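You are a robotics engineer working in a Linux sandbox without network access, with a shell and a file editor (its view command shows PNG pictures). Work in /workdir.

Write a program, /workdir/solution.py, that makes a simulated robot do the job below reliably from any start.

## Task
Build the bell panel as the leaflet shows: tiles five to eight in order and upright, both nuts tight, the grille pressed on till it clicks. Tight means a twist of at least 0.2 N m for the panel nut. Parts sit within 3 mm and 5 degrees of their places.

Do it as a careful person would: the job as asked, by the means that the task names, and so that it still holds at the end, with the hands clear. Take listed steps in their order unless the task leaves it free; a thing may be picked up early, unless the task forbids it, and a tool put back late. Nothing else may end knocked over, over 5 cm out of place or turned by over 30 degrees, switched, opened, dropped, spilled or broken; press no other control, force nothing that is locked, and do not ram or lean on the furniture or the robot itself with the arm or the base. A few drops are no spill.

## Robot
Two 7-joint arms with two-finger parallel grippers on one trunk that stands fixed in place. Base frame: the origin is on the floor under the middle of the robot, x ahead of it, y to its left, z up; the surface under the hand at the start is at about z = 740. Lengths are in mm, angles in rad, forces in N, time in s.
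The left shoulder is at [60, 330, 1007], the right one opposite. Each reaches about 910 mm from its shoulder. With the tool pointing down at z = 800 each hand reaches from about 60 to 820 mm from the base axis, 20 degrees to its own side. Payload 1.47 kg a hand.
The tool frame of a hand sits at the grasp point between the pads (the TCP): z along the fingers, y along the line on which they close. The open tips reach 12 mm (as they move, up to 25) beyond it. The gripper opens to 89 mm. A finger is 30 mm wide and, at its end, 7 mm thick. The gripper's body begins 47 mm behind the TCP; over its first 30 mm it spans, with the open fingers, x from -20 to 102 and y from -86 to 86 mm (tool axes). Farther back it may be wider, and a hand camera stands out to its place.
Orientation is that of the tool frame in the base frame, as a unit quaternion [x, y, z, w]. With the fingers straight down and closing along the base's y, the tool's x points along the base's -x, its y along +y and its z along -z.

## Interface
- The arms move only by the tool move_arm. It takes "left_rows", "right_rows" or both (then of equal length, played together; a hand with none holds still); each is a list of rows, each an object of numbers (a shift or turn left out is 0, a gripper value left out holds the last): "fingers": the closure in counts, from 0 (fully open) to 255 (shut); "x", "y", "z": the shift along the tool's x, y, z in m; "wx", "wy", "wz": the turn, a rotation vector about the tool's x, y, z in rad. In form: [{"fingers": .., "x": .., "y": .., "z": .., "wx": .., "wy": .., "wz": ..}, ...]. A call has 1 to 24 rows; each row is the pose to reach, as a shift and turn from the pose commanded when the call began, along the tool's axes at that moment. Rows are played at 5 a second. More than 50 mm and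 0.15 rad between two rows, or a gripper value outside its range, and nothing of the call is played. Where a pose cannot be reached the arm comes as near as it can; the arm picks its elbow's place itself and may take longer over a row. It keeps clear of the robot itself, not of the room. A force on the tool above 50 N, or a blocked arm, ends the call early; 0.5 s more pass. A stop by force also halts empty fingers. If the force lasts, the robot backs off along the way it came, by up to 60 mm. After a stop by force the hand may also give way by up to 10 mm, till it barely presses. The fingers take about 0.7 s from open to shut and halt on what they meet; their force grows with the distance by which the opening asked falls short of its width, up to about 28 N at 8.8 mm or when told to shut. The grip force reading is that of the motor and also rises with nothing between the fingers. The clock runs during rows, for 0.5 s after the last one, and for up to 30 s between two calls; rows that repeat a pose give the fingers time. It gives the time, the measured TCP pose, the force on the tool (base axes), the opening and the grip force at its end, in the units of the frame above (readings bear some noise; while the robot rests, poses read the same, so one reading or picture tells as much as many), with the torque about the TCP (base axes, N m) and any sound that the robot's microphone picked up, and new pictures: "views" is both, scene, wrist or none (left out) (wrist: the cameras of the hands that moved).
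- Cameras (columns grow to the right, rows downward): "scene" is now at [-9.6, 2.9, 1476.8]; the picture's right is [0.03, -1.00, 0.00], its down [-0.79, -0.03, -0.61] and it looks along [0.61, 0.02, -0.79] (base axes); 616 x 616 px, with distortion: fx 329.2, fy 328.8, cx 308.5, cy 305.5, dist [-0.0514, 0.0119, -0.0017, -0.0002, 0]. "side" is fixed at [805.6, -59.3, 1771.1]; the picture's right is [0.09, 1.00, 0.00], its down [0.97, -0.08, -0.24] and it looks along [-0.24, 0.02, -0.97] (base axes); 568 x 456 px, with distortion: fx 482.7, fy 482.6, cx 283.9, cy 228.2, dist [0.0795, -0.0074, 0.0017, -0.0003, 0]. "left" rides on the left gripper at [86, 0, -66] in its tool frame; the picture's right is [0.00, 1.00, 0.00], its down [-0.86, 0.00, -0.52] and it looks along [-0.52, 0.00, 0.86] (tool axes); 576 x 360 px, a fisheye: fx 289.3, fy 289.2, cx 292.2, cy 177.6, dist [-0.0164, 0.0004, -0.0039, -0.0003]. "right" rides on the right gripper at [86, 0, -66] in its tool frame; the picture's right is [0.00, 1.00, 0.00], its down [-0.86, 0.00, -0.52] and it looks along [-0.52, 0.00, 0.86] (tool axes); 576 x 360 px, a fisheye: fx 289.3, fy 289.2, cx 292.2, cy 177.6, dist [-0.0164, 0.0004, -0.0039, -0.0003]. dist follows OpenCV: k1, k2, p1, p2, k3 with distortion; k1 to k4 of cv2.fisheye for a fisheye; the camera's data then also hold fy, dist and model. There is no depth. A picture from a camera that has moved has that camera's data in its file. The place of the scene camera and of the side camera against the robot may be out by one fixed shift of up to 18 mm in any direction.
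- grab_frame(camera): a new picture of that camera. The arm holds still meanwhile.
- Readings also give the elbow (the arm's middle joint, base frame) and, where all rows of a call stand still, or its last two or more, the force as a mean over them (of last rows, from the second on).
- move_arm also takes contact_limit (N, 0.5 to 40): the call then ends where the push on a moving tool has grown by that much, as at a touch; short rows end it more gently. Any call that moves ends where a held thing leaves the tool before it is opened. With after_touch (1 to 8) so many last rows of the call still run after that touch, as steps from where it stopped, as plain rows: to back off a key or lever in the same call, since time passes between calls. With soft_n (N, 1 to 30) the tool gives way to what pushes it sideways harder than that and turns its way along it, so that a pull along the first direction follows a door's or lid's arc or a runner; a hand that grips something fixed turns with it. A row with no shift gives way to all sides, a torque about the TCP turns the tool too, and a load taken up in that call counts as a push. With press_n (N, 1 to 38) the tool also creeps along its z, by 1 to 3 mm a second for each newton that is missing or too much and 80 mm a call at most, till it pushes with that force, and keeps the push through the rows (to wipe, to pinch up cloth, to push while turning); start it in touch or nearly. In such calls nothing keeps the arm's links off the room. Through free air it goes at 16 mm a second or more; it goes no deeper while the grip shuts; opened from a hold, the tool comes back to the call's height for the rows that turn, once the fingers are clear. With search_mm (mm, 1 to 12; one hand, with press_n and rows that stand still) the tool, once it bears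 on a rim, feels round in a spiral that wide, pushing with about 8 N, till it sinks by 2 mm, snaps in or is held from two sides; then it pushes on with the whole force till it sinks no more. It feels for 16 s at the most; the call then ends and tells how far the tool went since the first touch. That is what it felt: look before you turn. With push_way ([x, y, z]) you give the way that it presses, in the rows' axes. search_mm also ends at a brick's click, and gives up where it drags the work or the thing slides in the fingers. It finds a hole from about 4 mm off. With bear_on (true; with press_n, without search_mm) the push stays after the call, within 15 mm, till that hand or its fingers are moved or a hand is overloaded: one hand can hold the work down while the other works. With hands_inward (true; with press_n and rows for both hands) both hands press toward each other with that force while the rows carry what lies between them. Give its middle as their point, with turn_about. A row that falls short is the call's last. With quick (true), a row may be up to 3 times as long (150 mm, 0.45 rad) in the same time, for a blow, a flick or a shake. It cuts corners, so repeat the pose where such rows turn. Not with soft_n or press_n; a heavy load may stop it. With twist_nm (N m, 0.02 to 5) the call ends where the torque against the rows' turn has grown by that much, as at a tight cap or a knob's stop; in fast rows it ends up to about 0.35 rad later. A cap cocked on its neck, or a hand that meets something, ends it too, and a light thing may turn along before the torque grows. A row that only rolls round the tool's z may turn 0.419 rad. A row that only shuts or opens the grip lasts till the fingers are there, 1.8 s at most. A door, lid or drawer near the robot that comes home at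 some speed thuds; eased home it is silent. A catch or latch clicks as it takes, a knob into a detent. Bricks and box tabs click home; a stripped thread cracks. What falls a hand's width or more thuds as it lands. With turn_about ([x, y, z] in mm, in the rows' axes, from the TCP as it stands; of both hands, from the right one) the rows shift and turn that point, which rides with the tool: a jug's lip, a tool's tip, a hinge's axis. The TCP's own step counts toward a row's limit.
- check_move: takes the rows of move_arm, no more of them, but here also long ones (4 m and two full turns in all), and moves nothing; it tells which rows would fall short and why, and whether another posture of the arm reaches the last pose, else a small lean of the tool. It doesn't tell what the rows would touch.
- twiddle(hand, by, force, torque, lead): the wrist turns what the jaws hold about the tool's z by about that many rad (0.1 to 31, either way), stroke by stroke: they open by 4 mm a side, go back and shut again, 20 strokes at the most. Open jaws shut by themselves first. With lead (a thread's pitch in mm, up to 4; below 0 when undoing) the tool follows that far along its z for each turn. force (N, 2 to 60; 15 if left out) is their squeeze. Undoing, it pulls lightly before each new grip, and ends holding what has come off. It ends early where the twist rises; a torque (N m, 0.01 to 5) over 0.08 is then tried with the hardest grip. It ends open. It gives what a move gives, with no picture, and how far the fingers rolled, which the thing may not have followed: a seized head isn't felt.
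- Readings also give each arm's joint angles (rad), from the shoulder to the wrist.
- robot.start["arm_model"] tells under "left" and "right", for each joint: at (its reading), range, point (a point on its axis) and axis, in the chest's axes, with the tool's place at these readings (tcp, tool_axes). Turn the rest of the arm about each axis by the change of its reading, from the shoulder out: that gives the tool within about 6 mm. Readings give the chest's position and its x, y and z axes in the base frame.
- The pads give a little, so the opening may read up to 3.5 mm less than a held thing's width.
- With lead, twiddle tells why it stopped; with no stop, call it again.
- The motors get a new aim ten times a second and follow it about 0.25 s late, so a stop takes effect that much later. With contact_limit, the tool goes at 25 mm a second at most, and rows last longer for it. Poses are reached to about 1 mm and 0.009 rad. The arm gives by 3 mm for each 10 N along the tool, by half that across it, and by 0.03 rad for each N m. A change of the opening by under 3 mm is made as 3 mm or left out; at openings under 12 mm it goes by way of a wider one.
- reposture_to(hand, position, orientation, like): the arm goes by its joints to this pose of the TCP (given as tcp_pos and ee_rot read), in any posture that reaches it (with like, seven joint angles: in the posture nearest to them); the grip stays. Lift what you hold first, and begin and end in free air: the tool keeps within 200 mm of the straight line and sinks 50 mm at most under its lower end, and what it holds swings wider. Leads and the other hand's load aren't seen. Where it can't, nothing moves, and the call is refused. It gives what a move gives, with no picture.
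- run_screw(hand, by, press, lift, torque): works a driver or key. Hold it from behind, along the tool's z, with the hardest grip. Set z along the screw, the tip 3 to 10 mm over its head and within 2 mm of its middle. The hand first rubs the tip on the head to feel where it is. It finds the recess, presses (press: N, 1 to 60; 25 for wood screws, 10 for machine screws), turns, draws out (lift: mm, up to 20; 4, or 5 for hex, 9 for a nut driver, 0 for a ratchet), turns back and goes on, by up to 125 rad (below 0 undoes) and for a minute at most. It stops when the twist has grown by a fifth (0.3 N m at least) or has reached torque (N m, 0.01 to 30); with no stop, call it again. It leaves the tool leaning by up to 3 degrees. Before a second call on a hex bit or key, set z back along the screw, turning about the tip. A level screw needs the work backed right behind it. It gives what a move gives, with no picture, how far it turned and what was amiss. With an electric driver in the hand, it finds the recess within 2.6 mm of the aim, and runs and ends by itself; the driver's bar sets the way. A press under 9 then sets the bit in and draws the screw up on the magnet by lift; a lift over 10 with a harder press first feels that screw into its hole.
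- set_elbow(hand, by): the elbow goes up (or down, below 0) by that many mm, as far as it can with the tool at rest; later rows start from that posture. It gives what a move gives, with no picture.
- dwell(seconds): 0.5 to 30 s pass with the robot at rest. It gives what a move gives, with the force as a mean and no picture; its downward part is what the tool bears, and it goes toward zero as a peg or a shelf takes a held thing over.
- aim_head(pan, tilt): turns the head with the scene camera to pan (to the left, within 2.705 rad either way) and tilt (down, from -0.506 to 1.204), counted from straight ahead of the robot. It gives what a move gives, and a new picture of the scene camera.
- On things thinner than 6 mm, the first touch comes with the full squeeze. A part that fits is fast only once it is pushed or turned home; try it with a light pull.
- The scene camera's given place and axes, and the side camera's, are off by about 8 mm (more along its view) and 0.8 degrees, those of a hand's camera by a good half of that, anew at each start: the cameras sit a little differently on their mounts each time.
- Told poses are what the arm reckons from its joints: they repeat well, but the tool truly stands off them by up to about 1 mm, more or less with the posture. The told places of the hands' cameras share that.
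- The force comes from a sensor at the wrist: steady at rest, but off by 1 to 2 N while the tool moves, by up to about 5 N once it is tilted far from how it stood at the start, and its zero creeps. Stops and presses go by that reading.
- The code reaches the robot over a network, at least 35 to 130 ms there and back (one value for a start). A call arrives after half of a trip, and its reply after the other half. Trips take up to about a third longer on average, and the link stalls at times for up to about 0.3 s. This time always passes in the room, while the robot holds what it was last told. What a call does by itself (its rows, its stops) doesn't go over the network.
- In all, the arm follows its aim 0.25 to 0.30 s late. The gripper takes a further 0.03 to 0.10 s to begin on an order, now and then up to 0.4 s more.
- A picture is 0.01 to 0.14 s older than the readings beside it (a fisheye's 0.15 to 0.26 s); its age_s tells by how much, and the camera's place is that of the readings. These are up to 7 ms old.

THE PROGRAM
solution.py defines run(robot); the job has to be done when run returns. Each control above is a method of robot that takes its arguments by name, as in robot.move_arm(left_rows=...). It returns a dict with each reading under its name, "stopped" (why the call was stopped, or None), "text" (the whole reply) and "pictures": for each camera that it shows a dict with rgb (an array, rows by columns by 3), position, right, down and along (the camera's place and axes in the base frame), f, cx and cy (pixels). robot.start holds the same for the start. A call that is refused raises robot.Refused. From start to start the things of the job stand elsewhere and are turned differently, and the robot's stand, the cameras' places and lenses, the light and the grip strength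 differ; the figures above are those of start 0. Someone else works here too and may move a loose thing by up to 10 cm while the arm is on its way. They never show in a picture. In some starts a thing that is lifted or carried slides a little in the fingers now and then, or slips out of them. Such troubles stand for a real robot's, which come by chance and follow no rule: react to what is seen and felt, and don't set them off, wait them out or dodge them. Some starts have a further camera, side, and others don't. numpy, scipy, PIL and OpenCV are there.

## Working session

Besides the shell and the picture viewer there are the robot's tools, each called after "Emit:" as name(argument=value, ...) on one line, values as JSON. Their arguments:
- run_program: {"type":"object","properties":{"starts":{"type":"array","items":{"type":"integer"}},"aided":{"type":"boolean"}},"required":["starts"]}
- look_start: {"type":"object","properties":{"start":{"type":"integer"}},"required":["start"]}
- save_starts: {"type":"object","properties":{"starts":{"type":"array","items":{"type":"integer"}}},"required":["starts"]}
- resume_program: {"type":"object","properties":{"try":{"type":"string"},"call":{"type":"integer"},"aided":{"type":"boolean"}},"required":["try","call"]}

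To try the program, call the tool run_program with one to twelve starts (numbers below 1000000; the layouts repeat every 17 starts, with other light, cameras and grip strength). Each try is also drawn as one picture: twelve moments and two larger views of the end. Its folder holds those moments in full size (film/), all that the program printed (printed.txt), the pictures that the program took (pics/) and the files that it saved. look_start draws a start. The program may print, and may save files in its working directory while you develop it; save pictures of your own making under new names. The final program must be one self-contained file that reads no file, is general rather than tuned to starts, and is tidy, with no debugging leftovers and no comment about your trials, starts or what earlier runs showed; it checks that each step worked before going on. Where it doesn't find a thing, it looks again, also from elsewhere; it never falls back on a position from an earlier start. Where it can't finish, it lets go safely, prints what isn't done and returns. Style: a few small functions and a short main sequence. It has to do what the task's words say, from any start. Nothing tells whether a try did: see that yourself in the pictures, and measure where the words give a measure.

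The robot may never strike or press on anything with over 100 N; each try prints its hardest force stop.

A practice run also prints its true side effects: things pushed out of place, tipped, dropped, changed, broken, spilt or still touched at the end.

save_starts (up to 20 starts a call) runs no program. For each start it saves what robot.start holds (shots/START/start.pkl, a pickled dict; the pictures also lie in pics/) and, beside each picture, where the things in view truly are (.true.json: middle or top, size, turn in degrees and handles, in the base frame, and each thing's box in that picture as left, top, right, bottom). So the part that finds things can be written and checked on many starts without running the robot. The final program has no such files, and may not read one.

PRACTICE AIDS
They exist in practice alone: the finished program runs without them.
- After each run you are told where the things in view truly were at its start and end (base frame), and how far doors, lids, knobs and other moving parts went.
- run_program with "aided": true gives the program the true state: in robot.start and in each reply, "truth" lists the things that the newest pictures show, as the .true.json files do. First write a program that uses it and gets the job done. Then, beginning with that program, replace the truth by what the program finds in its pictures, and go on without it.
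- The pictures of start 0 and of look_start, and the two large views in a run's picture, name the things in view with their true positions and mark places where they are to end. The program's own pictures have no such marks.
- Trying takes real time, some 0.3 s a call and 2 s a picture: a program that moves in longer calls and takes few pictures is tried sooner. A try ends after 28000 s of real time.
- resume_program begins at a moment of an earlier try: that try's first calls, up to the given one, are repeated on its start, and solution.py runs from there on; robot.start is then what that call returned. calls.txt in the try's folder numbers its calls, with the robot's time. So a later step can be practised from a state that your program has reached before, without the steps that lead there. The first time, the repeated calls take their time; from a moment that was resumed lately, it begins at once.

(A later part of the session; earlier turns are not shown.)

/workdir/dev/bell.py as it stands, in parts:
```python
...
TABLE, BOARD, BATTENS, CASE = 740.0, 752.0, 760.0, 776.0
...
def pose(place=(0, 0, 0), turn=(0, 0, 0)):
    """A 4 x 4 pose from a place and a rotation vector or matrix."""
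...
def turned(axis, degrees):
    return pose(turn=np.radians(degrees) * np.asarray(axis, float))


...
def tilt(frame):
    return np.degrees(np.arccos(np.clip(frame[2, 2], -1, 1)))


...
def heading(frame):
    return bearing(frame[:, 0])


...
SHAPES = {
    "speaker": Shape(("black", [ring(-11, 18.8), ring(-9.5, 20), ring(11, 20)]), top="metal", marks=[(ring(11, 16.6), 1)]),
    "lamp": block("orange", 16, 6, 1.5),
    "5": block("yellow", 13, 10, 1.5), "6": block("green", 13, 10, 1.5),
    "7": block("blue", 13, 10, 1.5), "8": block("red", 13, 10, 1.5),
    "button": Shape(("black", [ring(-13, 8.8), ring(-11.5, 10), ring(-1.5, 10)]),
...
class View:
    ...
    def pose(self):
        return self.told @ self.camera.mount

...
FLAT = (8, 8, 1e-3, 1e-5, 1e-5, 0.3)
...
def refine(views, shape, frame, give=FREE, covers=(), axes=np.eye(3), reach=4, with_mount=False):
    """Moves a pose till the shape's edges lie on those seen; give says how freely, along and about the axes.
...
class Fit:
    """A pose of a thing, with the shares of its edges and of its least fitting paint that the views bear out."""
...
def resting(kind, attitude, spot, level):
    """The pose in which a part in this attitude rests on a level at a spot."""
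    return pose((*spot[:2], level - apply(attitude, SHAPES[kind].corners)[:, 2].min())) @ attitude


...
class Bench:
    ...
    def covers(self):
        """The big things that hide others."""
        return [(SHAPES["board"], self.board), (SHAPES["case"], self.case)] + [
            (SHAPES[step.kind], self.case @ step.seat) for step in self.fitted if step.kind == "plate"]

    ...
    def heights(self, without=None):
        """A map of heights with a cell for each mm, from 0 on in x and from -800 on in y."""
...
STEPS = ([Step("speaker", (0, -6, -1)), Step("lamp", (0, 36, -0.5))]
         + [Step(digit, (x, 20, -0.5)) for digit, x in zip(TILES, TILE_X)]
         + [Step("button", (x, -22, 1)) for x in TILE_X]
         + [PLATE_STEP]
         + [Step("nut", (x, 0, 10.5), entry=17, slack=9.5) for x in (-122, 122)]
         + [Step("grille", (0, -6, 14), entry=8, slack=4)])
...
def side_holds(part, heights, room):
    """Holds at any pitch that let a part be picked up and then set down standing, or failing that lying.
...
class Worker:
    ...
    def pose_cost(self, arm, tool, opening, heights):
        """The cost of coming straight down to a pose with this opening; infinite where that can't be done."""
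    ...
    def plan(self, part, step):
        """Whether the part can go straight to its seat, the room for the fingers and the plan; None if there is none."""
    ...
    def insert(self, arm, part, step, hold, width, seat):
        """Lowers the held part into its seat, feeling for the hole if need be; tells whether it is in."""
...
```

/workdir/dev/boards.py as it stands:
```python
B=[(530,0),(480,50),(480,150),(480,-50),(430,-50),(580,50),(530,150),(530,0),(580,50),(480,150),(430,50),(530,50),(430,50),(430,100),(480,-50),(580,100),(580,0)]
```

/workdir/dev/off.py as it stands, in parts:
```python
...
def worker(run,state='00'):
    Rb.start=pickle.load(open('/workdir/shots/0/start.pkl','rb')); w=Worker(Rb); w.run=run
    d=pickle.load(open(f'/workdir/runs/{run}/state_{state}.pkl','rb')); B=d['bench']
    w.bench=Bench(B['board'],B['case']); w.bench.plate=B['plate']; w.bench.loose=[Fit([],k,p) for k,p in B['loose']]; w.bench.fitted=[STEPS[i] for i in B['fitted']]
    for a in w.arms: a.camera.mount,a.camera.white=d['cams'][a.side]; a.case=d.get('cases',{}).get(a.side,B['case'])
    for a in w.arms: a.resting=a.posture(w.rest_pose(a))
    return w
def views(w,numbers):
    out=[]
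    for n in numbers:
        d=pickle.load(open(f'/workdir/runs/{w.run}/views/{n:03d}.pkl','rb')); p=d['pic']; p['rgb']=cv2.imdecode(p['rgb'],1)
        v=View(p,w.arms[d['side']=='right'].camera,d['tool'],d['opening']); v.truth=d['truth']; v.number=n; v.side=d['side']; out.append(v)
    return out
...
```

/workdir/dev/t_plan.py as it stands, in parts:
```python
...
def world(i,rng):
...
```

```bash
cd /workdir && python3 -c "import ast;ast.parse(open('dev/bell.py').read())" && grep 'nut' /tmp/mc.txt | cut -c1-170 | head -20; cat > /tmp/a.py <<'E'
import sys; sys.path.insert(0,'/workdir/dev')
from t_plan import *
w=world(0,np.random.default_rng(0)); B=w.bench; B.loose=[]; B.fitted=STEPS[:12]
part=Fit([],'nut',resting('nut',turned(X,180),(500,-250),BOARD)); H=B.heights()
hs=list(side_holds(part,H,13)); print(len(hs))
for c,h,wd,att in sorted(hs,key=lambda h:h[0])[:6]: print(round(c,1),wd,round(180-tilt(part.pose@h)),round(180-tilt(att@h)),round(tilt(att)),[round(w.pose_cost(a,part.pose@h,wd+13,H),1) for a in w.arms])
t0=time.time(); p=w.plan(part,STEPS[12]); print(p and (p[0],p[1],p[2].side,tilt(p[5])),time.time()-t0)
E
python3 /tmp/a.py
```

```text
STUCK 10 L13 nut side gap0 yaw-16 T180 x^0 at[ 487. -263.]: 7s
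STUCK 26 L14 nut front gap10 yaw31 T180 x^0 at[ 297. -109.]: 23s
STUCK 48 L2 nut front gap0 yaw26 T180 x^0 at[ 307. -120.]: 6s
ok 50 L13 nut side gap20 yaw6 T0 x^0 at[ 300. -283.]: r[5>5,w26,T0] R 6s
STUCK 54 L5 nut back gap0 yaw38 T180 x^0 at[753.   5.]: 8s
STUCK 70 L10 nut front gap0 yaw-29 T32 x^0 at[258.  49.]: 1s
STUCK 72 L16 nut side gap11 yaw-34 T180 x^0 at[ 499. -375.]: 23s
STUCK 76 L9 nut front gap19 yaw22 T180 x^0 at[288. 123.]: 47s
STUCK 84 L11 nut side gap0 yaw5 T180 x^0 at[ 601. -313.]: 13s
ok 108 L0 nut side gap0 yaw-67 T0 x^0 at[ 485. -363.]: r[0>0,w26,T0] R 3s
ok 13 L15 nut back gap12 yaw13 T33 x^0 at[763.  73.]: l[30>62,w26,T0] R 1s
STUCK 17 L12 nut front gap0 yaw-13 T180 x^0 at[257. -25.]: 7s
STUCK 41 L11 nut back gap12 yaw-48 T180 x^0 at[ 716. -161.]: 8s
STUCK 51 L6 nut back gap0 yaw-41 T32 x^0 at[703.   2.]: 1s
ok 55 L16 nut back gap0 yaw2 T32 x^0 at[ 749. -172.]: r[20>53,w26,T0] R 1s
ok 77 L1 nut side gap2 yaw-12 T32 x^0 at[ 430. -312.]: r[30>3,w26,T0] R 1s
ok 115 L10 nut side gap0 yaw-31 T0 x^0 at[ 468. -313.]: r[5>5,w26,T0] R 4s
18
19.4 26.0 65 25 90 [inf, np.float64(0.3)]
19.4 26.0 65 25 90 [inf, np.float64(0.4)]
19.4 26.0 65 25 90 [inf, inf]
19.4 26.0 65 25 90 [np.float64(0.0), inf]
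19.4 26.0 65 25 90 [inf, np.float64(0.4)]
19.4 26.0 65 25 90 [inf, np.float64(0.3)]
(False, 13, 'right', np.float64(90.0)) 4.231065273284912
```

```bash
cd /workdir && cat > /tmp/a.py <<'E'
import sys; sys.path.insert(0,'/workdir/dev')
from off import *
exec(open('/workdir/dev/boards.py').read())
for run in sorted(glob.glob('/workdir/runs/018*')+glob.glob('/workdir/runs/015*')):
    run=run.split('/')[-1]; w=worker(run); V=views(w,range(2,26)); true=np.array([*B[int(run.split('start')[1])%17],BOARD])
    f=pose((5,-4,0))@w.bench.board
    f=refine(V,SHAPES['board'],f,FLAT,w.bench.covers()[1:],reach=8); f=refine(V,SHAPES['board'],f,FLAT,w.bench.covers()[1:],reach=8)
    print(run,'derived',w.bench.board[:3,3]-true,'own',f[:3,3]-true,'%.2f'%heading(f))
E
python3 /tmp/a.py; cat dev/e_close.py | head -30
```

```text
015_start34 derived [-0.8 -0.6 -0. ] own [-0.4 -0.3 -0. ] -0.09
015_start36 derived [ 0.8 -0.7 -0. ] own [ 0.  -0.9 -0. ] 0.00
015_start38 derived [-0.2  0.4  0. ] own [-0.4  0.  -0. ] -0.01
015_start39 derived [ 0.   0.1 -0. ] own [ 0.2  0.1 -0. ] -0.00
015_start42 derived [-0.7  1.3 -0. ] own [-0.6  0.1 -0. ] 0.02
015_start50 derived [ 0.3 -0.4 -0. ] own [-0.4 -0.5 -0. ] 0.01
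018_start52 derived [-0.6 -0.9 -0. ] own [-0.9 -0.3 -0. ] -0.08
018_start54 derived [-0.4 -0.2 -0. ] own [-0.8 -0.9 -0. ] 0.05
018_start57 derived [ 0.4 -0.8 -0. ] own [ 0.2 -0.6 -0. ] 0.05
018_start58 derived [-0.1  0.1 -0. ] own [-0.2  0.2 -0. ] 0.00
018_start60 derived [ 0.2  0.  -0. ] own [ 0.1  0.2 -0. ] 0.06
018_start61 derived [-0.4  0.7 -0. ] own [-0.4  0.2 -0. ] -0.05
import sys; sys.path.insert(0,'/workdir/dev')
from off import *
import collections
R=collections.defaultdict(list)
for run in sys.argv[1:]:
    run=run.replace('runs/',''); w=worker(run); G=pickle.load(open(f'runs/{run}/groups.pkl','rb'))
    for k,t,ns in G:
        V=views(w,ns); T=[u for u in truth(V) if u['kind']==k and norm(np.array(u['centre'])-t['centre'])<3]
        if not T or not V: continue
        c=np.array(t['centre']); f=locate(V,k,c+(4,-4,0),w.bench.levels(c),14,w.bench.covers())
        if k=='lamp': f.pose=w.lamp_pose(f)
        e=f.place-c; R[k,t['tilt']>0].append((f.edges,f.paint,norm(e[:2]),abs(e[2]),abs(tilt(f.pose)-t['tilt'])))
        if norm(e[:2])>1.5 or abs(e[2])>1.6 or abs(tilt(f.pose)-t['tilt'])>4 or f.quality<0.55 or (t['tilt']>45 and k in 'lamp5678'): print(run,ns,show(f,T),'axis',f.pose[:3,2],*(['%.2f'%digit_evidence(V,k,g) for g in flips(f.pose)] if k in TILES else []),'at',(c-w.bench.board[:3,3])[:2])
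np.set_printoptions(precision=2)
for k in sorted(R): a=np.array(R[k]); print(k,len(a),'min',a[:,:2].min(0),'med',np.median(a,0),'max',a[:,2:].max(0))
```

```bash
cd /workdir; ls; ls dev; wc dev/bell.py; sed -n 1,440p dev/bell.py
```

```text
dev
pics
runs
shots
solution.py
start0
summ.py
__pycache__
bell.py
bell_015.py
boards.py
calib_dev.py
cam.py
crops.py
e_close.py
e_survey.py
ed.py
ev.py
ev2.py
geo.py
harness.py
ink.py
kin.py
lg.sh
mont.py
mot.py
moves.py
off.py
par.sh
parts4.pkl
recal.py
rings.py
shapes_dev.py
sum.py
t1.py
t_bench.py
t_mc.py
t_plan.py
vis.py
wrapped.py
 1348  9159 73430 dev/bell.py
"""Builds the bell panel: speaker, lamp, tiles, buttons, face plate, nuts and grille, in the leaflet's order.

Each part is found by fitting its edges to pictures of the wrist cameras. A part that has fallen over, or
that the right arm for its place cannot reach, is first stood up on a free spot of the board.
Lengths are in mm; poses are 4 x 4 matrices in the base frame.
"""
import functools
import itertools

import cv2
import numpy as np
from numpy.linalg import inv, norm
from scipy.spatial.transform import Rotation

X, Y, Z = np.eye(3)
TABLE, BOARD, BATTENS, CASE = 740.0, 752.0, 760.0, 776.0
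ABOVE_ALL = 810.0


# ---------------------------------------------------------------- poses

def pose(place=(0, 0, 0), turn=(0, 0, 0)):
    """A 4 x 4 pose from a place and a rotation vector or matrix."""
    result = np.eye(4)
    turn = np.asarray(turn, float)
    result[:3, :3] = turn if turn.ndim == 2 else cv2.Rodrigues(turn)[0]
    result[:3, 3] = place
    return result


def turned(axis, degrees):
    return pose(turn=np.radians(degrees) * np.asarray(axis, float))


def pointing_down(place, way):
    """A tool pose with the fingers straight down, turned about the vertical by so many degrees."""
    return pose(place) @ turned(Z, way) @ turned(Y, 180)


def raised(frame, by):
    return pose((0, 0, by)) @ frame


def apply(frame, points):
    return points @ frame[:3, :3].T + frame[:3, 3]


def rotvec(frame):
    return Rotation.from_matrix(frame[:3, :3]).as_rotvec()


def unit(v):
    return v / (norm(v, axis=-1, keepdims=True) + 1e-9)


def tilt(frame):
    return np.degrees(np.arccos(np.clip(frame[2, 2], -1, 1)))


def bearing(way):
    return np.degrees(np.arctan2(way[1], way[0]))


def heading(frame):
    return bearing(frame[:, 0])


def ramp(value, low, high):
    return np.clip((value - low) / (high - low), 0, 1)


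def grid(*axes):
    return np.stack(np.meshgrid(*axes, indexing="ij"), -1).reshape(-1, len(axes))


# ---------------------------------------------------------------- shapes

def ring(z, a, b=None, at=(0, 0)):
    """The corners of a circle of radius a, or of a rectangle of half sides a and b."""
    if b is None:
        angle = np.linspace(0, 2 * np.pi, 12 if a < 5 else 24 if a < 15 else 48, endpoint=False)
        return np.c_[at[0] + a * np.cos(angle), at[1] + a * np.sin(angle), 0 * angle + z]
    return np.array([[at[0] + i * a, at[1] + j * b, z] for i, j in ((1, 1), (-1, 1), (-1, -1), (1, -1))], float)


class Shape:
    """Convex pieces (paint, rings from the bottom up), with rings and dabs of paint on faces that look up or down."""

    def __init__(self, *pieces, top=None, marks=(), dabs=(), step=2.0):
        self.step, self.solids, edges, skin = step, [], [], []
        self.pieces = [np.vstack(rings) for _, rings in pieces]
        self.corners, self.paints = np.vstack(self.pieces), {paint for paint, _ in pieces}
        self.round = len(pieces[0][1][0]) > 4
        for paint, rings in pieces:
            r = np.array(rings)
            ahead = np.roll(r, -1, 1)
            sides = unit(np.cross(ahead[:-1] - r[:-1], r[1:] - r[:-1]))
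            faces = np.concatenate([0 * r[:1] - Z, sides, 0 * r[:1] + Z])
            normals = faces.reshape(-1, 3)
            planes = np.c_[normals, (normals * np.concatenate([r[:1], r]).reshape(-1, 3)).sum(1)]
            self.solids.append(np.unique(planes.round(3), axis=0))
            edges += zip(*(v.reshape(-1, 3) for v in (r, ahead, faces[:-1], faces[1:])))
            edges += zip(*(v.reshape(-1, 3) for v in (r[:-1], r[1:], sides, np.roll(sides, 1, 1))))
            hubs = 0 * r + r.mean(1, keepdims=True)
            loops = np.concatenate([hubs[:1], r, hubs[-1:]])
            for low, high, face in zip(loops[:-1], loops[1:], faces):
                for a, b, c, d, normal in zip(low, np.roll(low, -1, 0), high, np.roll(high, -1, 0), face):
                    for u in self.cuts((a + b) / 2, (c + d) / 2, 2):
                        left, right = a + u * (c - a), b + u * (d - b)
                        spots = self.cuts(left, right, 2)
                        area = norm(right - left) * norm(c + d - a - b) / 2
                        share = area / len(spots) / len(self.cuts((a + b) / 2, (c + d) / 2, 2))
                        skin += [(*(left + v * (right - left)), *normal, share, PAINTS.index(top if top and normal[2] > 0.99 else paint)) for v in spots]
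        for mark, way in marks:
            edges += [(a, b, way * Z, 0 * Z) for a, b in zip(mark, np.roll(mark, -1, 0))]
        self.skin = np.array(skin + [(0, 0, z, 0, 0, way, 1, PAINTS.index(paint)) for paint, z, way in dabs])
        self.edges = np.array([(a + u * (b - a), (b - a) / len(self.cuts(a, b)), n, m)
                               for a, b, n, m in edges for u in self.cuts(a, b)])

    def cuts(self, a, b, coarse=1):
        count = max(1, round(norm(b - a) / self.step / coarse))
        return (np.arange(count) + 0.5) / count

    def depth(self, points, way, inset=0.0):
        """How far from each point, along its way, the shape ends; 0 where the way misses it."""
        result = np.zeros(len(points))
        for planes in self.solids:
            rate = way @ planes[:, :3].T + 1e-9
            length = (planes[:, 3] - inset - points @ planes[:, :3].T) / rate
            leave = np.where(rate > 0, length, np.inf).min(1)
            result = np.maximum(result, np.where(leave > np.where(rate < 0, length, -np.inf).max(1), leave, 0))
        return result

    def inside(self, frame, points):
        """How deep each point lies in the shape at this pose; below 0 for those outside."""
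        points = apply(inv(frame), points)
        return np.max([(planes[:, 3] - points @ planes[:, :3].T).min(1) for planes in self.solids], axis=0)

    def hides(self, points, eye):
        return self.depth(points, unit(eye - points), 0.3) > 0

    def seen_edges(self, eye):
        """Points and steps of the outline and of the sharp creases that eye sees."""
        point, stride, n, m = self.edges.transpose(1, 0, 2)
        way = unit(eye - point)
        a, b = (way * n).sum(1), (way * m).sum(1)
        keep = (a * b < 0) | (((n * m).sum(1) < 0.3) & (np.maximum(a, b) > 0.1))
        keep[keep] = ~self.hides(point[keep], eye)
        return point[keep], stride[keep]

    def seen_skin(self, eye):
        """Points, seen areas and paints of the faces that eye sees."""
        facing = (unit(eye - self.skin[:, :3]) * self.skin[:, 3:6]).sum(1)
        keep = facing > 0.3
        keep[keep] = ~self.hides(self.skin[keep, :3], eye)
        return self.skin[keep, :3], self.skin[keep, 6] * facing[keep], self.skin[keep, 7].astype(int)


PAINTS = ["yellow", "green", "blue", "red", "orange", "black", "grey", "white", "metal", "hole", "brass", "brown"]


def paint_maps(rgb):
    """How much each pixel looks like each paint; rgb is scaled so that the table is white."""
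    hue, colour, value = cv2.split(cv2.cvtColor(rgb, cv2.COLOR_RGB2HSV))

    def tone(middle, width):
        return 1 - ramp(np.abs((hue - middle + 180) % 360 - 180), width, width + 6)

    plain = 1 - ramp(colour, 0.13, 0.24)
    cool = np.maximum(plain, tone(215, 60) * (1 - ramp(colour, 0.25, 0.35)))
    maps = [tone(49, 6) * ramp(colour, 0.35, 0.55), tone(132, 22) * ramp(colour, 0.2, 0.3),
            tone(213, 12) * ramp(colour, 0.28, 0.4), tone(3, 9) * ramp(colour, 0.28, 0.42),
            tone(26, 9) * np.maximum(ramp(colour, 0.52, 0.7), ramp(colour, 0.15, 0.3) * ramp(value, 0.8, 1)),
            1 - ramp(value, 0.22, 0.36), cool * ramp(value, 0.12, 0.2) * (1 - ramp(value, 0.45, 0.62)),
            plain * ramp(value, 0.35, 0.5), 0.45 + 0.4 * cool,
            ramp(cv2.morphologyEx(np.log(value + 0.1), cv2.MORPH_BLACKHAT, np.ones((21, 21))), 0.1, 0.45),
            np.maximum(tone(44, 10) * ramp(colour, 0.3, 0.5), ramp(value, 1.1, 1.3)),
            tone(25, 12) * ramp(colour, 0.12, 0.2) * (1 - ramp(colour, 0.42, 0.5))]
    return np.array(maps, np.float32)


def block(paint, a, b, bevel):
    return Shape((paint, [ring(-11.5, a - 1.2, b - 1.2), ring(-10, a, b), ring(9.5, a, b),
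                          ring(11.5, a - bevel, b - bevel)]))


PARTS = {"lamp": 1, "5": 1, "6": 1, "7": 1, "8": 1, "grille": 1, "speaker": 1, "button": 4, "nut": 2}
TILES, TILE_X = ("5", "6", "7", "8"), (-90, -52, 52, 90)
SHAPES = {
    "speaker": Shape(("black", [ring(-11, 18.8), ring(-9.5, 20), ring(11, 20)]), top="metal", marks=[(ring(11, 16.6), 1)]),
    "lamp": block("orange", 16, 6, 1.5),
    "5": block("yellow", 13, 10, 1.5), "6": block("green", 13, 10, 1.5),
    "7": block("blue", 13, 10, 1.5), "8": block("red", 13, 10, 1.5),
    "button": Shape(("black", [ring(-13, 8.8), ring(-11.5, 10), ring(-1.5, 10)]),
                    ("white", [ring(-1.5, 8), ring(10, 8), ring(13, 6.2)])),
    "nut": Shape(("metal", [ring(-1.5, 13.2), ring(6.5, 13.2)]), ("metal", [ring(-6.5, 6.5), ring(-1.5, 6.5)]),
                 marks=[(ring(6.5, 13.5), 1), (ring(6.5, 2.6), 1), (ring(-6.5, 2.8), -1)] * 2, dabs=[("hole", 6.5, 1), ("hole", -6.5, -1)]),
    "grille": Shape(("grey", [ring(-6, 28), ring(4.2, 28), ring(6, 25)]), marks=[(ring(-6, 25), -1)]),
    "plate": Shape(("brass", [ring(-4, 137, 50), ring(0, 137, 50)]),
                   ("brass", [ring(0, 24.5, at=(0, -6)), ring(12, 24.5, at=(0, -6))]), step=5,
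                   marks=[(ring(12, 21, at=(0, -6)), 1), (ring(0, 17.2, 7.2, (0, 36)), 1)]
                   + [(ring(0, 14.2, 11.2, (x, 20)), 1) for x in TILE_X] + [(ring(0, 9, at=(x, -22)), 1) for x in TILE_X]),
    "case": Shape(("metal", [ring(-24, 137, 50), ring(0, 137, 50)]), step=5,
                  marks=[(ring(0, 20.6, at=(0, -6)), 1), (ring(0, 16.6, 6.6, (0, 36)), 1)]
                  + [(ring(0, 13.6, 10.6, (x, 20)), 1) for x in TILE_X] + [(ring(0, 10.6, at=(x, -22)), 1) for x in TILE_X]),
    "board": Shape(("brown", [ring(-12, 160, 350), ring(0, 160, 350)]), step=20),
}


# ---------------------------------------------------------------- pictures

def tip_reach(opening):
    """How far the finger tips reach beyond the TCP."""
    return np.interp(opening, [0, 26, 37, 51, 68, 89], [25, 25.2, 24.4, 22.9, 19.4, 12.1])


class Camera:
    """What is learnt about a wrist camera: how it truly sits, and what it makes of white."""

    def __init__(self):
        self.mount, self.white = np.eye(4), np.full(3, 180, np.float32)


class View:
    """A wrist picture and the place from which it was taken."""

    def __init__(self, picture, camera, tool, opening):
        self.picture, self.camera, self.tool, self.maps = picture, camera, tool, {}
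        self.told = pose(picture["position"], np.array([picture[k] for k in ("right", "down", "along")]).T)
        self.rgb = cv2.GaussianBlur(picture["rgb"], (0, 0), 0.7)
        self.log = np.log(cv2.GaussianBlur(picture["rgb"].astype(np.float32), (0, 0), 0.7) + 20)
        self.open = np.zeros(self.rgb.shape[:2], np.uint8)
        self.open[2:-2, 2:-2] = 1
        half, tip = opening / 2, tip_reach(opening)
        for side in (-1, 1):
            for corners in (grid((-17, 17), (half - 1, half + 12), (tip - 40, tip + 1)),
                            np.r_[grid((-22, 22), (half, half + 24), (tip - 36,)), grid((-22, 22), (10, 86), (-47,))]):
                outline = self.project(apply(tool, corners * (1, side, 1))).astype(np.int32)
                cv2.fillConvexPoly(self.open, cv2.convexHull(outline), 0)
        rows, columns = np.indices(self.open.shape)
        self.open[np.hypot(columns - picture["cx"], rows - picture["cy"]) > 1.03 * picture["f"]] = 0

    @property
    def pose(self):
        return self.told @ self.camera.mount

    def project(self, points, frame=None):
        """The pixels of points in the base frame."""
        frame, p = self.pose if frame is None else frame, self.picture
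        local = ((points - frame[:3, 3]) @ frame[:3, :3]).astype(np.float32)
        radius = np.hypot(local[..., 0], local[..., 1]) + 1e-6
        angle = np.arctan2(radius, local[..., 2])
        angle *= np.polyval(np.float32([*p["dist"][::-1], 1]), np.minimum(angle * angle, 2))
        return local[..., :2] * (angle / radius)[..., None] * np.float32([p["f"], p["fy"]]) + np.float32([p["cx"], p["cy"]])

    def index(self, pixels):
        height, width = self.open.shape
        return (pixels[..., 1] + 0.5).astype(int).clip(0, height - 1), (pixels[..., 0] + 0.5).astype(int).clip(0, width - 1)

    def sample(self, image, pixels):
        return cv2.remap(image, pixels.astype(np.float32), None, cv2.INTER_CUBIC, borderMode=cv2.BORDER_REPLICATE)

    def paints(self):
        """For each paint, how much each pixel looks like it, from -50 to 50."""
        if "paint" not in self.maps:
            self.maps["paint"] = np.int8(100 * self.open * (paint_maps(self.rgb / self.camera.white) - 0.5))
        return self.maps["paint"]

    def edge_maps(self, slack):
        """For eight directions, whether such an edge passes within slack pixels of each pixel."""
        if slack not in self.maps:
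            gx, gy = (cv2.Sobel(self.log, -1, *d, scale=1 / 8) for d in ((1, 0), (0, 1)))
            xx, xy, yy = (gx * gx).sum(2), (gx * gy).sum(2), (gy * gy).sum(2)
            size = np.sqrt(xx + yy)
            ridge = cv2.morphologyEx(size, cv2.MORPH_TOPHAT, np.ones((7, 7)))
            strength = ramp(ridge, 0.008, 0.04) * (size > 0.8 * cv2.dilate(size, np.ones((3, 3))))
            disc = cv2.getStructuringElement(cv2.MORPH_ELLIPSE, (2 * slack + 1,) * 2)
            maps = []
            for c, s in zip(np.cos(np.arange(8) * np.pi / 8), np.sin(np.arange(8) * np.pi / 8)):
                share = (s * s * xx - 2 * c * s * xy + c * c * yy) / (xx + yy + 1e-9)
                near = cv2.dilate((strength * share ** 4).astype(np.float32), disc)
                maps.append(np.int8(100 * self.open * (cv2.GaussianBlur(near, (0, 0), 0.7 * slack) - 0.35)))
            self.maps[slack] = np.array(maps)
        return self.maps[slack]

    def unhidden(self, points, covers):
        """Which points none of the covers, each a shape and its pose, hides."""
        keep = np.ones(len(points), bool)
        for cover, where in covers:
            keep &= ~cover.hides(apply(inv(where), points), apply(inv(where), self.pose[:3, 3]))
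        return keep

    def edges_of(self, shape, frame, covers=()):
        """The edge points of a shape that this view shows, their pixels and their steps in pixels."""
        points, strides = shape.seen_edges(apply(inv(frame), self.pose[:3, 3]))
        keep = self.unhidden(apply(frame, points), covers)
        points, strides = points[keep], strides[keep]
        pixels = self.project(apply(frame, points))
        return points, pixels, self.project(apply(frame, points + strides)) - pixels

    def nearest_edges(self, pixels, strides, reach):
        """For each pixel, the normal, the way along it to the likeliest edge, and that edge's strength."""
        along = unit(strides)
        normal = along[:, ::-1] * (-1, 1)
        way = np.arange(-reach - 3, reach + 3.1, 0.5)
        line = pixels[:, None] + way[:, None] * normal[:, None]
        profile = sum(self.sample(self.log, line + k * along[:, None]) for k in (-1.5, 0, 1.5)) / 3
        slope = norm(profile[:, 2:] - profile[:, :-2], axis=2)
        a, b, c = slope[:, 4:-6], slope[:, 5:-5], slope[:, 6:-4]
        ridge = (b - np.minimum(slope[:, :-10], slope[:, 10:])) * (b >= a) * (b >= c)
        way = way[6:-6] + 0.25 * np.clip((a - c) / np.minimum(a - 2 * b + c, -1e-6), -1, 1)
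        best = np.arange(len(pixels)), (ramp(ridge, 0.006, 0.08) ** 0.7 * np.exp(-(way / reach) ** 2)).argmax(1)
        return normal, way[best], ramp(ridge[best], 0.008, 0.035) * self.open[self.index(pixels)]


# ---------------------------------------------------------------- fitting shapes to pictures

FREE = (8, 8, 8, 0.3, 0.3, 0.3)
FLAT = (8, 8, 1e-3, 1e-5, 1e-5, 0.3)
LEVEL = (2, 2, 1, 1e-5, 1e-5, 0.02)
IN_GRIP = (1, 0.1, 1, 0.003, 0.05, 0.003)
MOUNT = (3, 3, 6, 0.01, 0.01, 0.01)
SURE, LIKELY, POSSIBLE = 0.62, 0.5, 0.38


def scan(views, shape, frames, radius, covers=()):
    """Shifts each pose about within a radius; gives each one's best place, the likeliest first."""
    scale = np.mean([v.picture["f"] / norm(v.pose[:3, 3] - frames[0][:3, 3]) for v in views])
    slack = 3 if radius > 40 else 2 if scale > 1.3 else 1
    steps = np.linspace(-radius, radius, 1 + 2 * int(np.ceil(radius * scale / (slack + 2))))
    shifts, found = grid(steps, steps, [0]), []
    for frame in frames:
        score = np.zeros(len(shifts))
        for view in views:
            points, _, strides = view.edges_of(shape, frame, covers)
            pick = slice(None, None, max(1, len(points) // 40))
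            lengths = norm(strides[pick], axis=1)
            bins = np.round(np.arctan2(strides[pick, 1], strides[pick, 0]) * 8 / np.pi).astype(int) % 8
            pixels = view.project(apply(frame, points[pick]) + shifts[:, None])
            score += view.edge_maps(slack)[(bins, *view.index(pixels))] @ lengths / (100 * lengths.sum() + 1e-6)
            points, areas, paints = shape.seen_skin(apply(inv(frame), view.pose[:3, 3]))
            pick = slice(None, None, max(1, len(points) // 30))
            pixels = view.project(apply(frame, points[pick]) + shifts[:, None])
            score += view.paints()[(paints[pick], *view.index(pixels))] @ areas[pick] / (200 * areas[pick].sum() + 1e-6)
        found.append((score.max(), pose(shifts[score.argmax()]) @ frame))
    return [frame for _, frame in sorted(found, key=lambda f: -f[0])]


def refine(views, shape, frame, give=FREE, covers=(), axes=np.eye(3), reach=4, with_mount=False):
    """Moves a pose till the shape's edges lie on those seen; give says how freely, along and about the axes.

    With with_mount, the mount of the views' camera is corrected as well."""
    spread = np.array(give + (MOUNT if with_mount else ()))
    probes = np.diag(([0.2] * 3 + [0.002] * 3) * (len(spread) // 6))
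    total = np.zeros(len(spread))

    def moved(change):
        return pose(frame[:3, 3] + axes @ change[:3], pose(turn=axes @ change[3:6])[:3, :3] @ frame[:3, :3])

    def mount(view, change):
        return view.camera.mount @ pose(change[6:9], change[9:]) if with_mount else view.camera.mount

    for within in [r for r in (8, 6, 4, 3, 2, 1.5, 1.5) if r <= reach]:
        rows, gaps, weights = [np.zeros((0, len(spread)))], [[]], [[]]
        for view in views:
            points, pixels, strides = view.edges_of(shape, frame, covers)
            if len(points):
                normal, gap, strength = view.nearest_edges(pixels, strides, within)
                shifts = [view.project(apply(moved(d), points), view.told @ mount(view, d)) - pixels for d in probes]
                rows.append((np.array(shifts) * normal).sum(2).T / probes.diagonal() * spread)
                gaps.append(gap)
                weights.append(strength * np.minimum(norm(strides, axis=1) / 4, 1))
        rows, gaps, weights = np.vstack(rows), np.concatenate(gaps), np.concatenate(weights)
        step = np.zeros(len(spread))
        for scale in within / np.array([1, 2, 3, 3]):
            weighted = rows.T * (weights / (1 + ((gaps - rows @ step) / scale) ** 2))
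            step = np.linalg.solve(weighted @ rows + np.eye(len(spread)), weighted @ gaps - total)
        total += step
        frame, views[0].camera.mount = moved(step * spread), mount(views[0], step * spread)
    return frame


class Fit:
    """A pose of a thing, with the shares of its edges and of its least fitting paint that the views bear out."""

    def __init__(self, views, kind, frame, covers=()):
        self.kind, self.pose, self.place = kind, frame, frame[:3, 3]
        met, length, whole, painted = 0, 1e-6, 1e-6, np.zeros((2, len(PAINTS)))
        for view in views:
            points, pixels, strides = view.edges_of(SHAPES[kind], frame, covers)
            if len(points):
                _, gap, strength = view.nearest_edges(pixels, strides, 2)
                lengths = norm(strides, axis=1) * view.open[view.index(pixels)]
                met += lengths @ (strength * np.exp(-(gap / 1.1) ** 2))
                length, whole = length + lengths.sum(), whole + norm(strides, axis=1).sum()
                points, areas, paints = SHAPES[kind].seen_skin(apply(inv(frame), view.pose[:3, 3]))
                index = view.index(view.project(apply(frame, points)))
                areas = areas * view.open[index] * view.unhidden(apply(frame, points), covers)
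                painted += [np.bincount(paints, areas * share, len(PAINTS)) for share in (view.paints()[(paints, *index)] / 100, 1)]
        self.edges = met / length * (length > 0.15 * whole)
        self.paint = min((0.5 + share / area for share, area in painted.T if area > 0), default=0)
        self.quality = self.edges * ramp(self.paint, 0.15, 0.6)
        self.merit = (self.edges - 0.3) * length ** 0.7 * np.sqrt(self.paint)


def calibrate(camera, far, close, case):
    """Finds how a camera truly sits from far and close views of the case, and gives the case's pose."""
    shape, results = SHAPES["case"], []
    for shift in (0 * Z, 9 * Z, -9 * Z, 5 * X, -5 * X, 5 * Y, -5 * Y, 16 * Z, -16 * Z):
        camera.mount = pose(shift)
        frame = scan(far, shape, [case @ turned(Z, way) for way in range(-3, 4)], 16)[0]
        for views in (far, far + close, far + close):
            frame = refine(views, shape, frame, FLAT, reach=8, with_mount=True)
        results.append((Fit(close, "case", frame).edges, camera.mount, frame))
        if results[-1][0] > 0.75:
            break
    _, camera.mount, case = max(results, key=lambda result: result[0])
    return case


def attitudes(kind):
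    """The ways in which a part can rest, each at several headings."""
    if kind == "plate":
        return ([turned(Z, way) for way in range(0, 360, 8)]
                + [turned(Z, way) @ turned(X, lean) for way in range(-106, -73, 8) for lean in (-26, -13, 13, 26)])
    if not SHAPES[kind].round:
        return [turned(Z, way) @ lean for lean in (turned(X, 0), turned(X, 90), turned(Y, 90)) for way in range(0, 180, 15)]
    leans = {"button": (97,), "nut": (33, 90), "speaker": (15, 30, 90), "grille": (12, 24, 90)}[kind]
    return [turned(X, 0), turned(X, 180)] + [turned(Z, way) @ turned(X, lean) for lean in leans
                                             for way in range(0, 360, 20 if lean > 45 else 30)]


def resting(kind, attitude, spot, level):
    """The pose in which a part in this attitude rests on a level at a spot."""
    return pose((*spot[:2], level - apply(attitude, SHAPES[kind].corners)[:, 2].min())) @ attitude


def digit_evidence(views, kind, frame):
    """How far the views speak for (above 0) or against a tile's digit standing upright on its top at this pose."""
    drawn = np.full((200, 180), 255, np.uint8)
```

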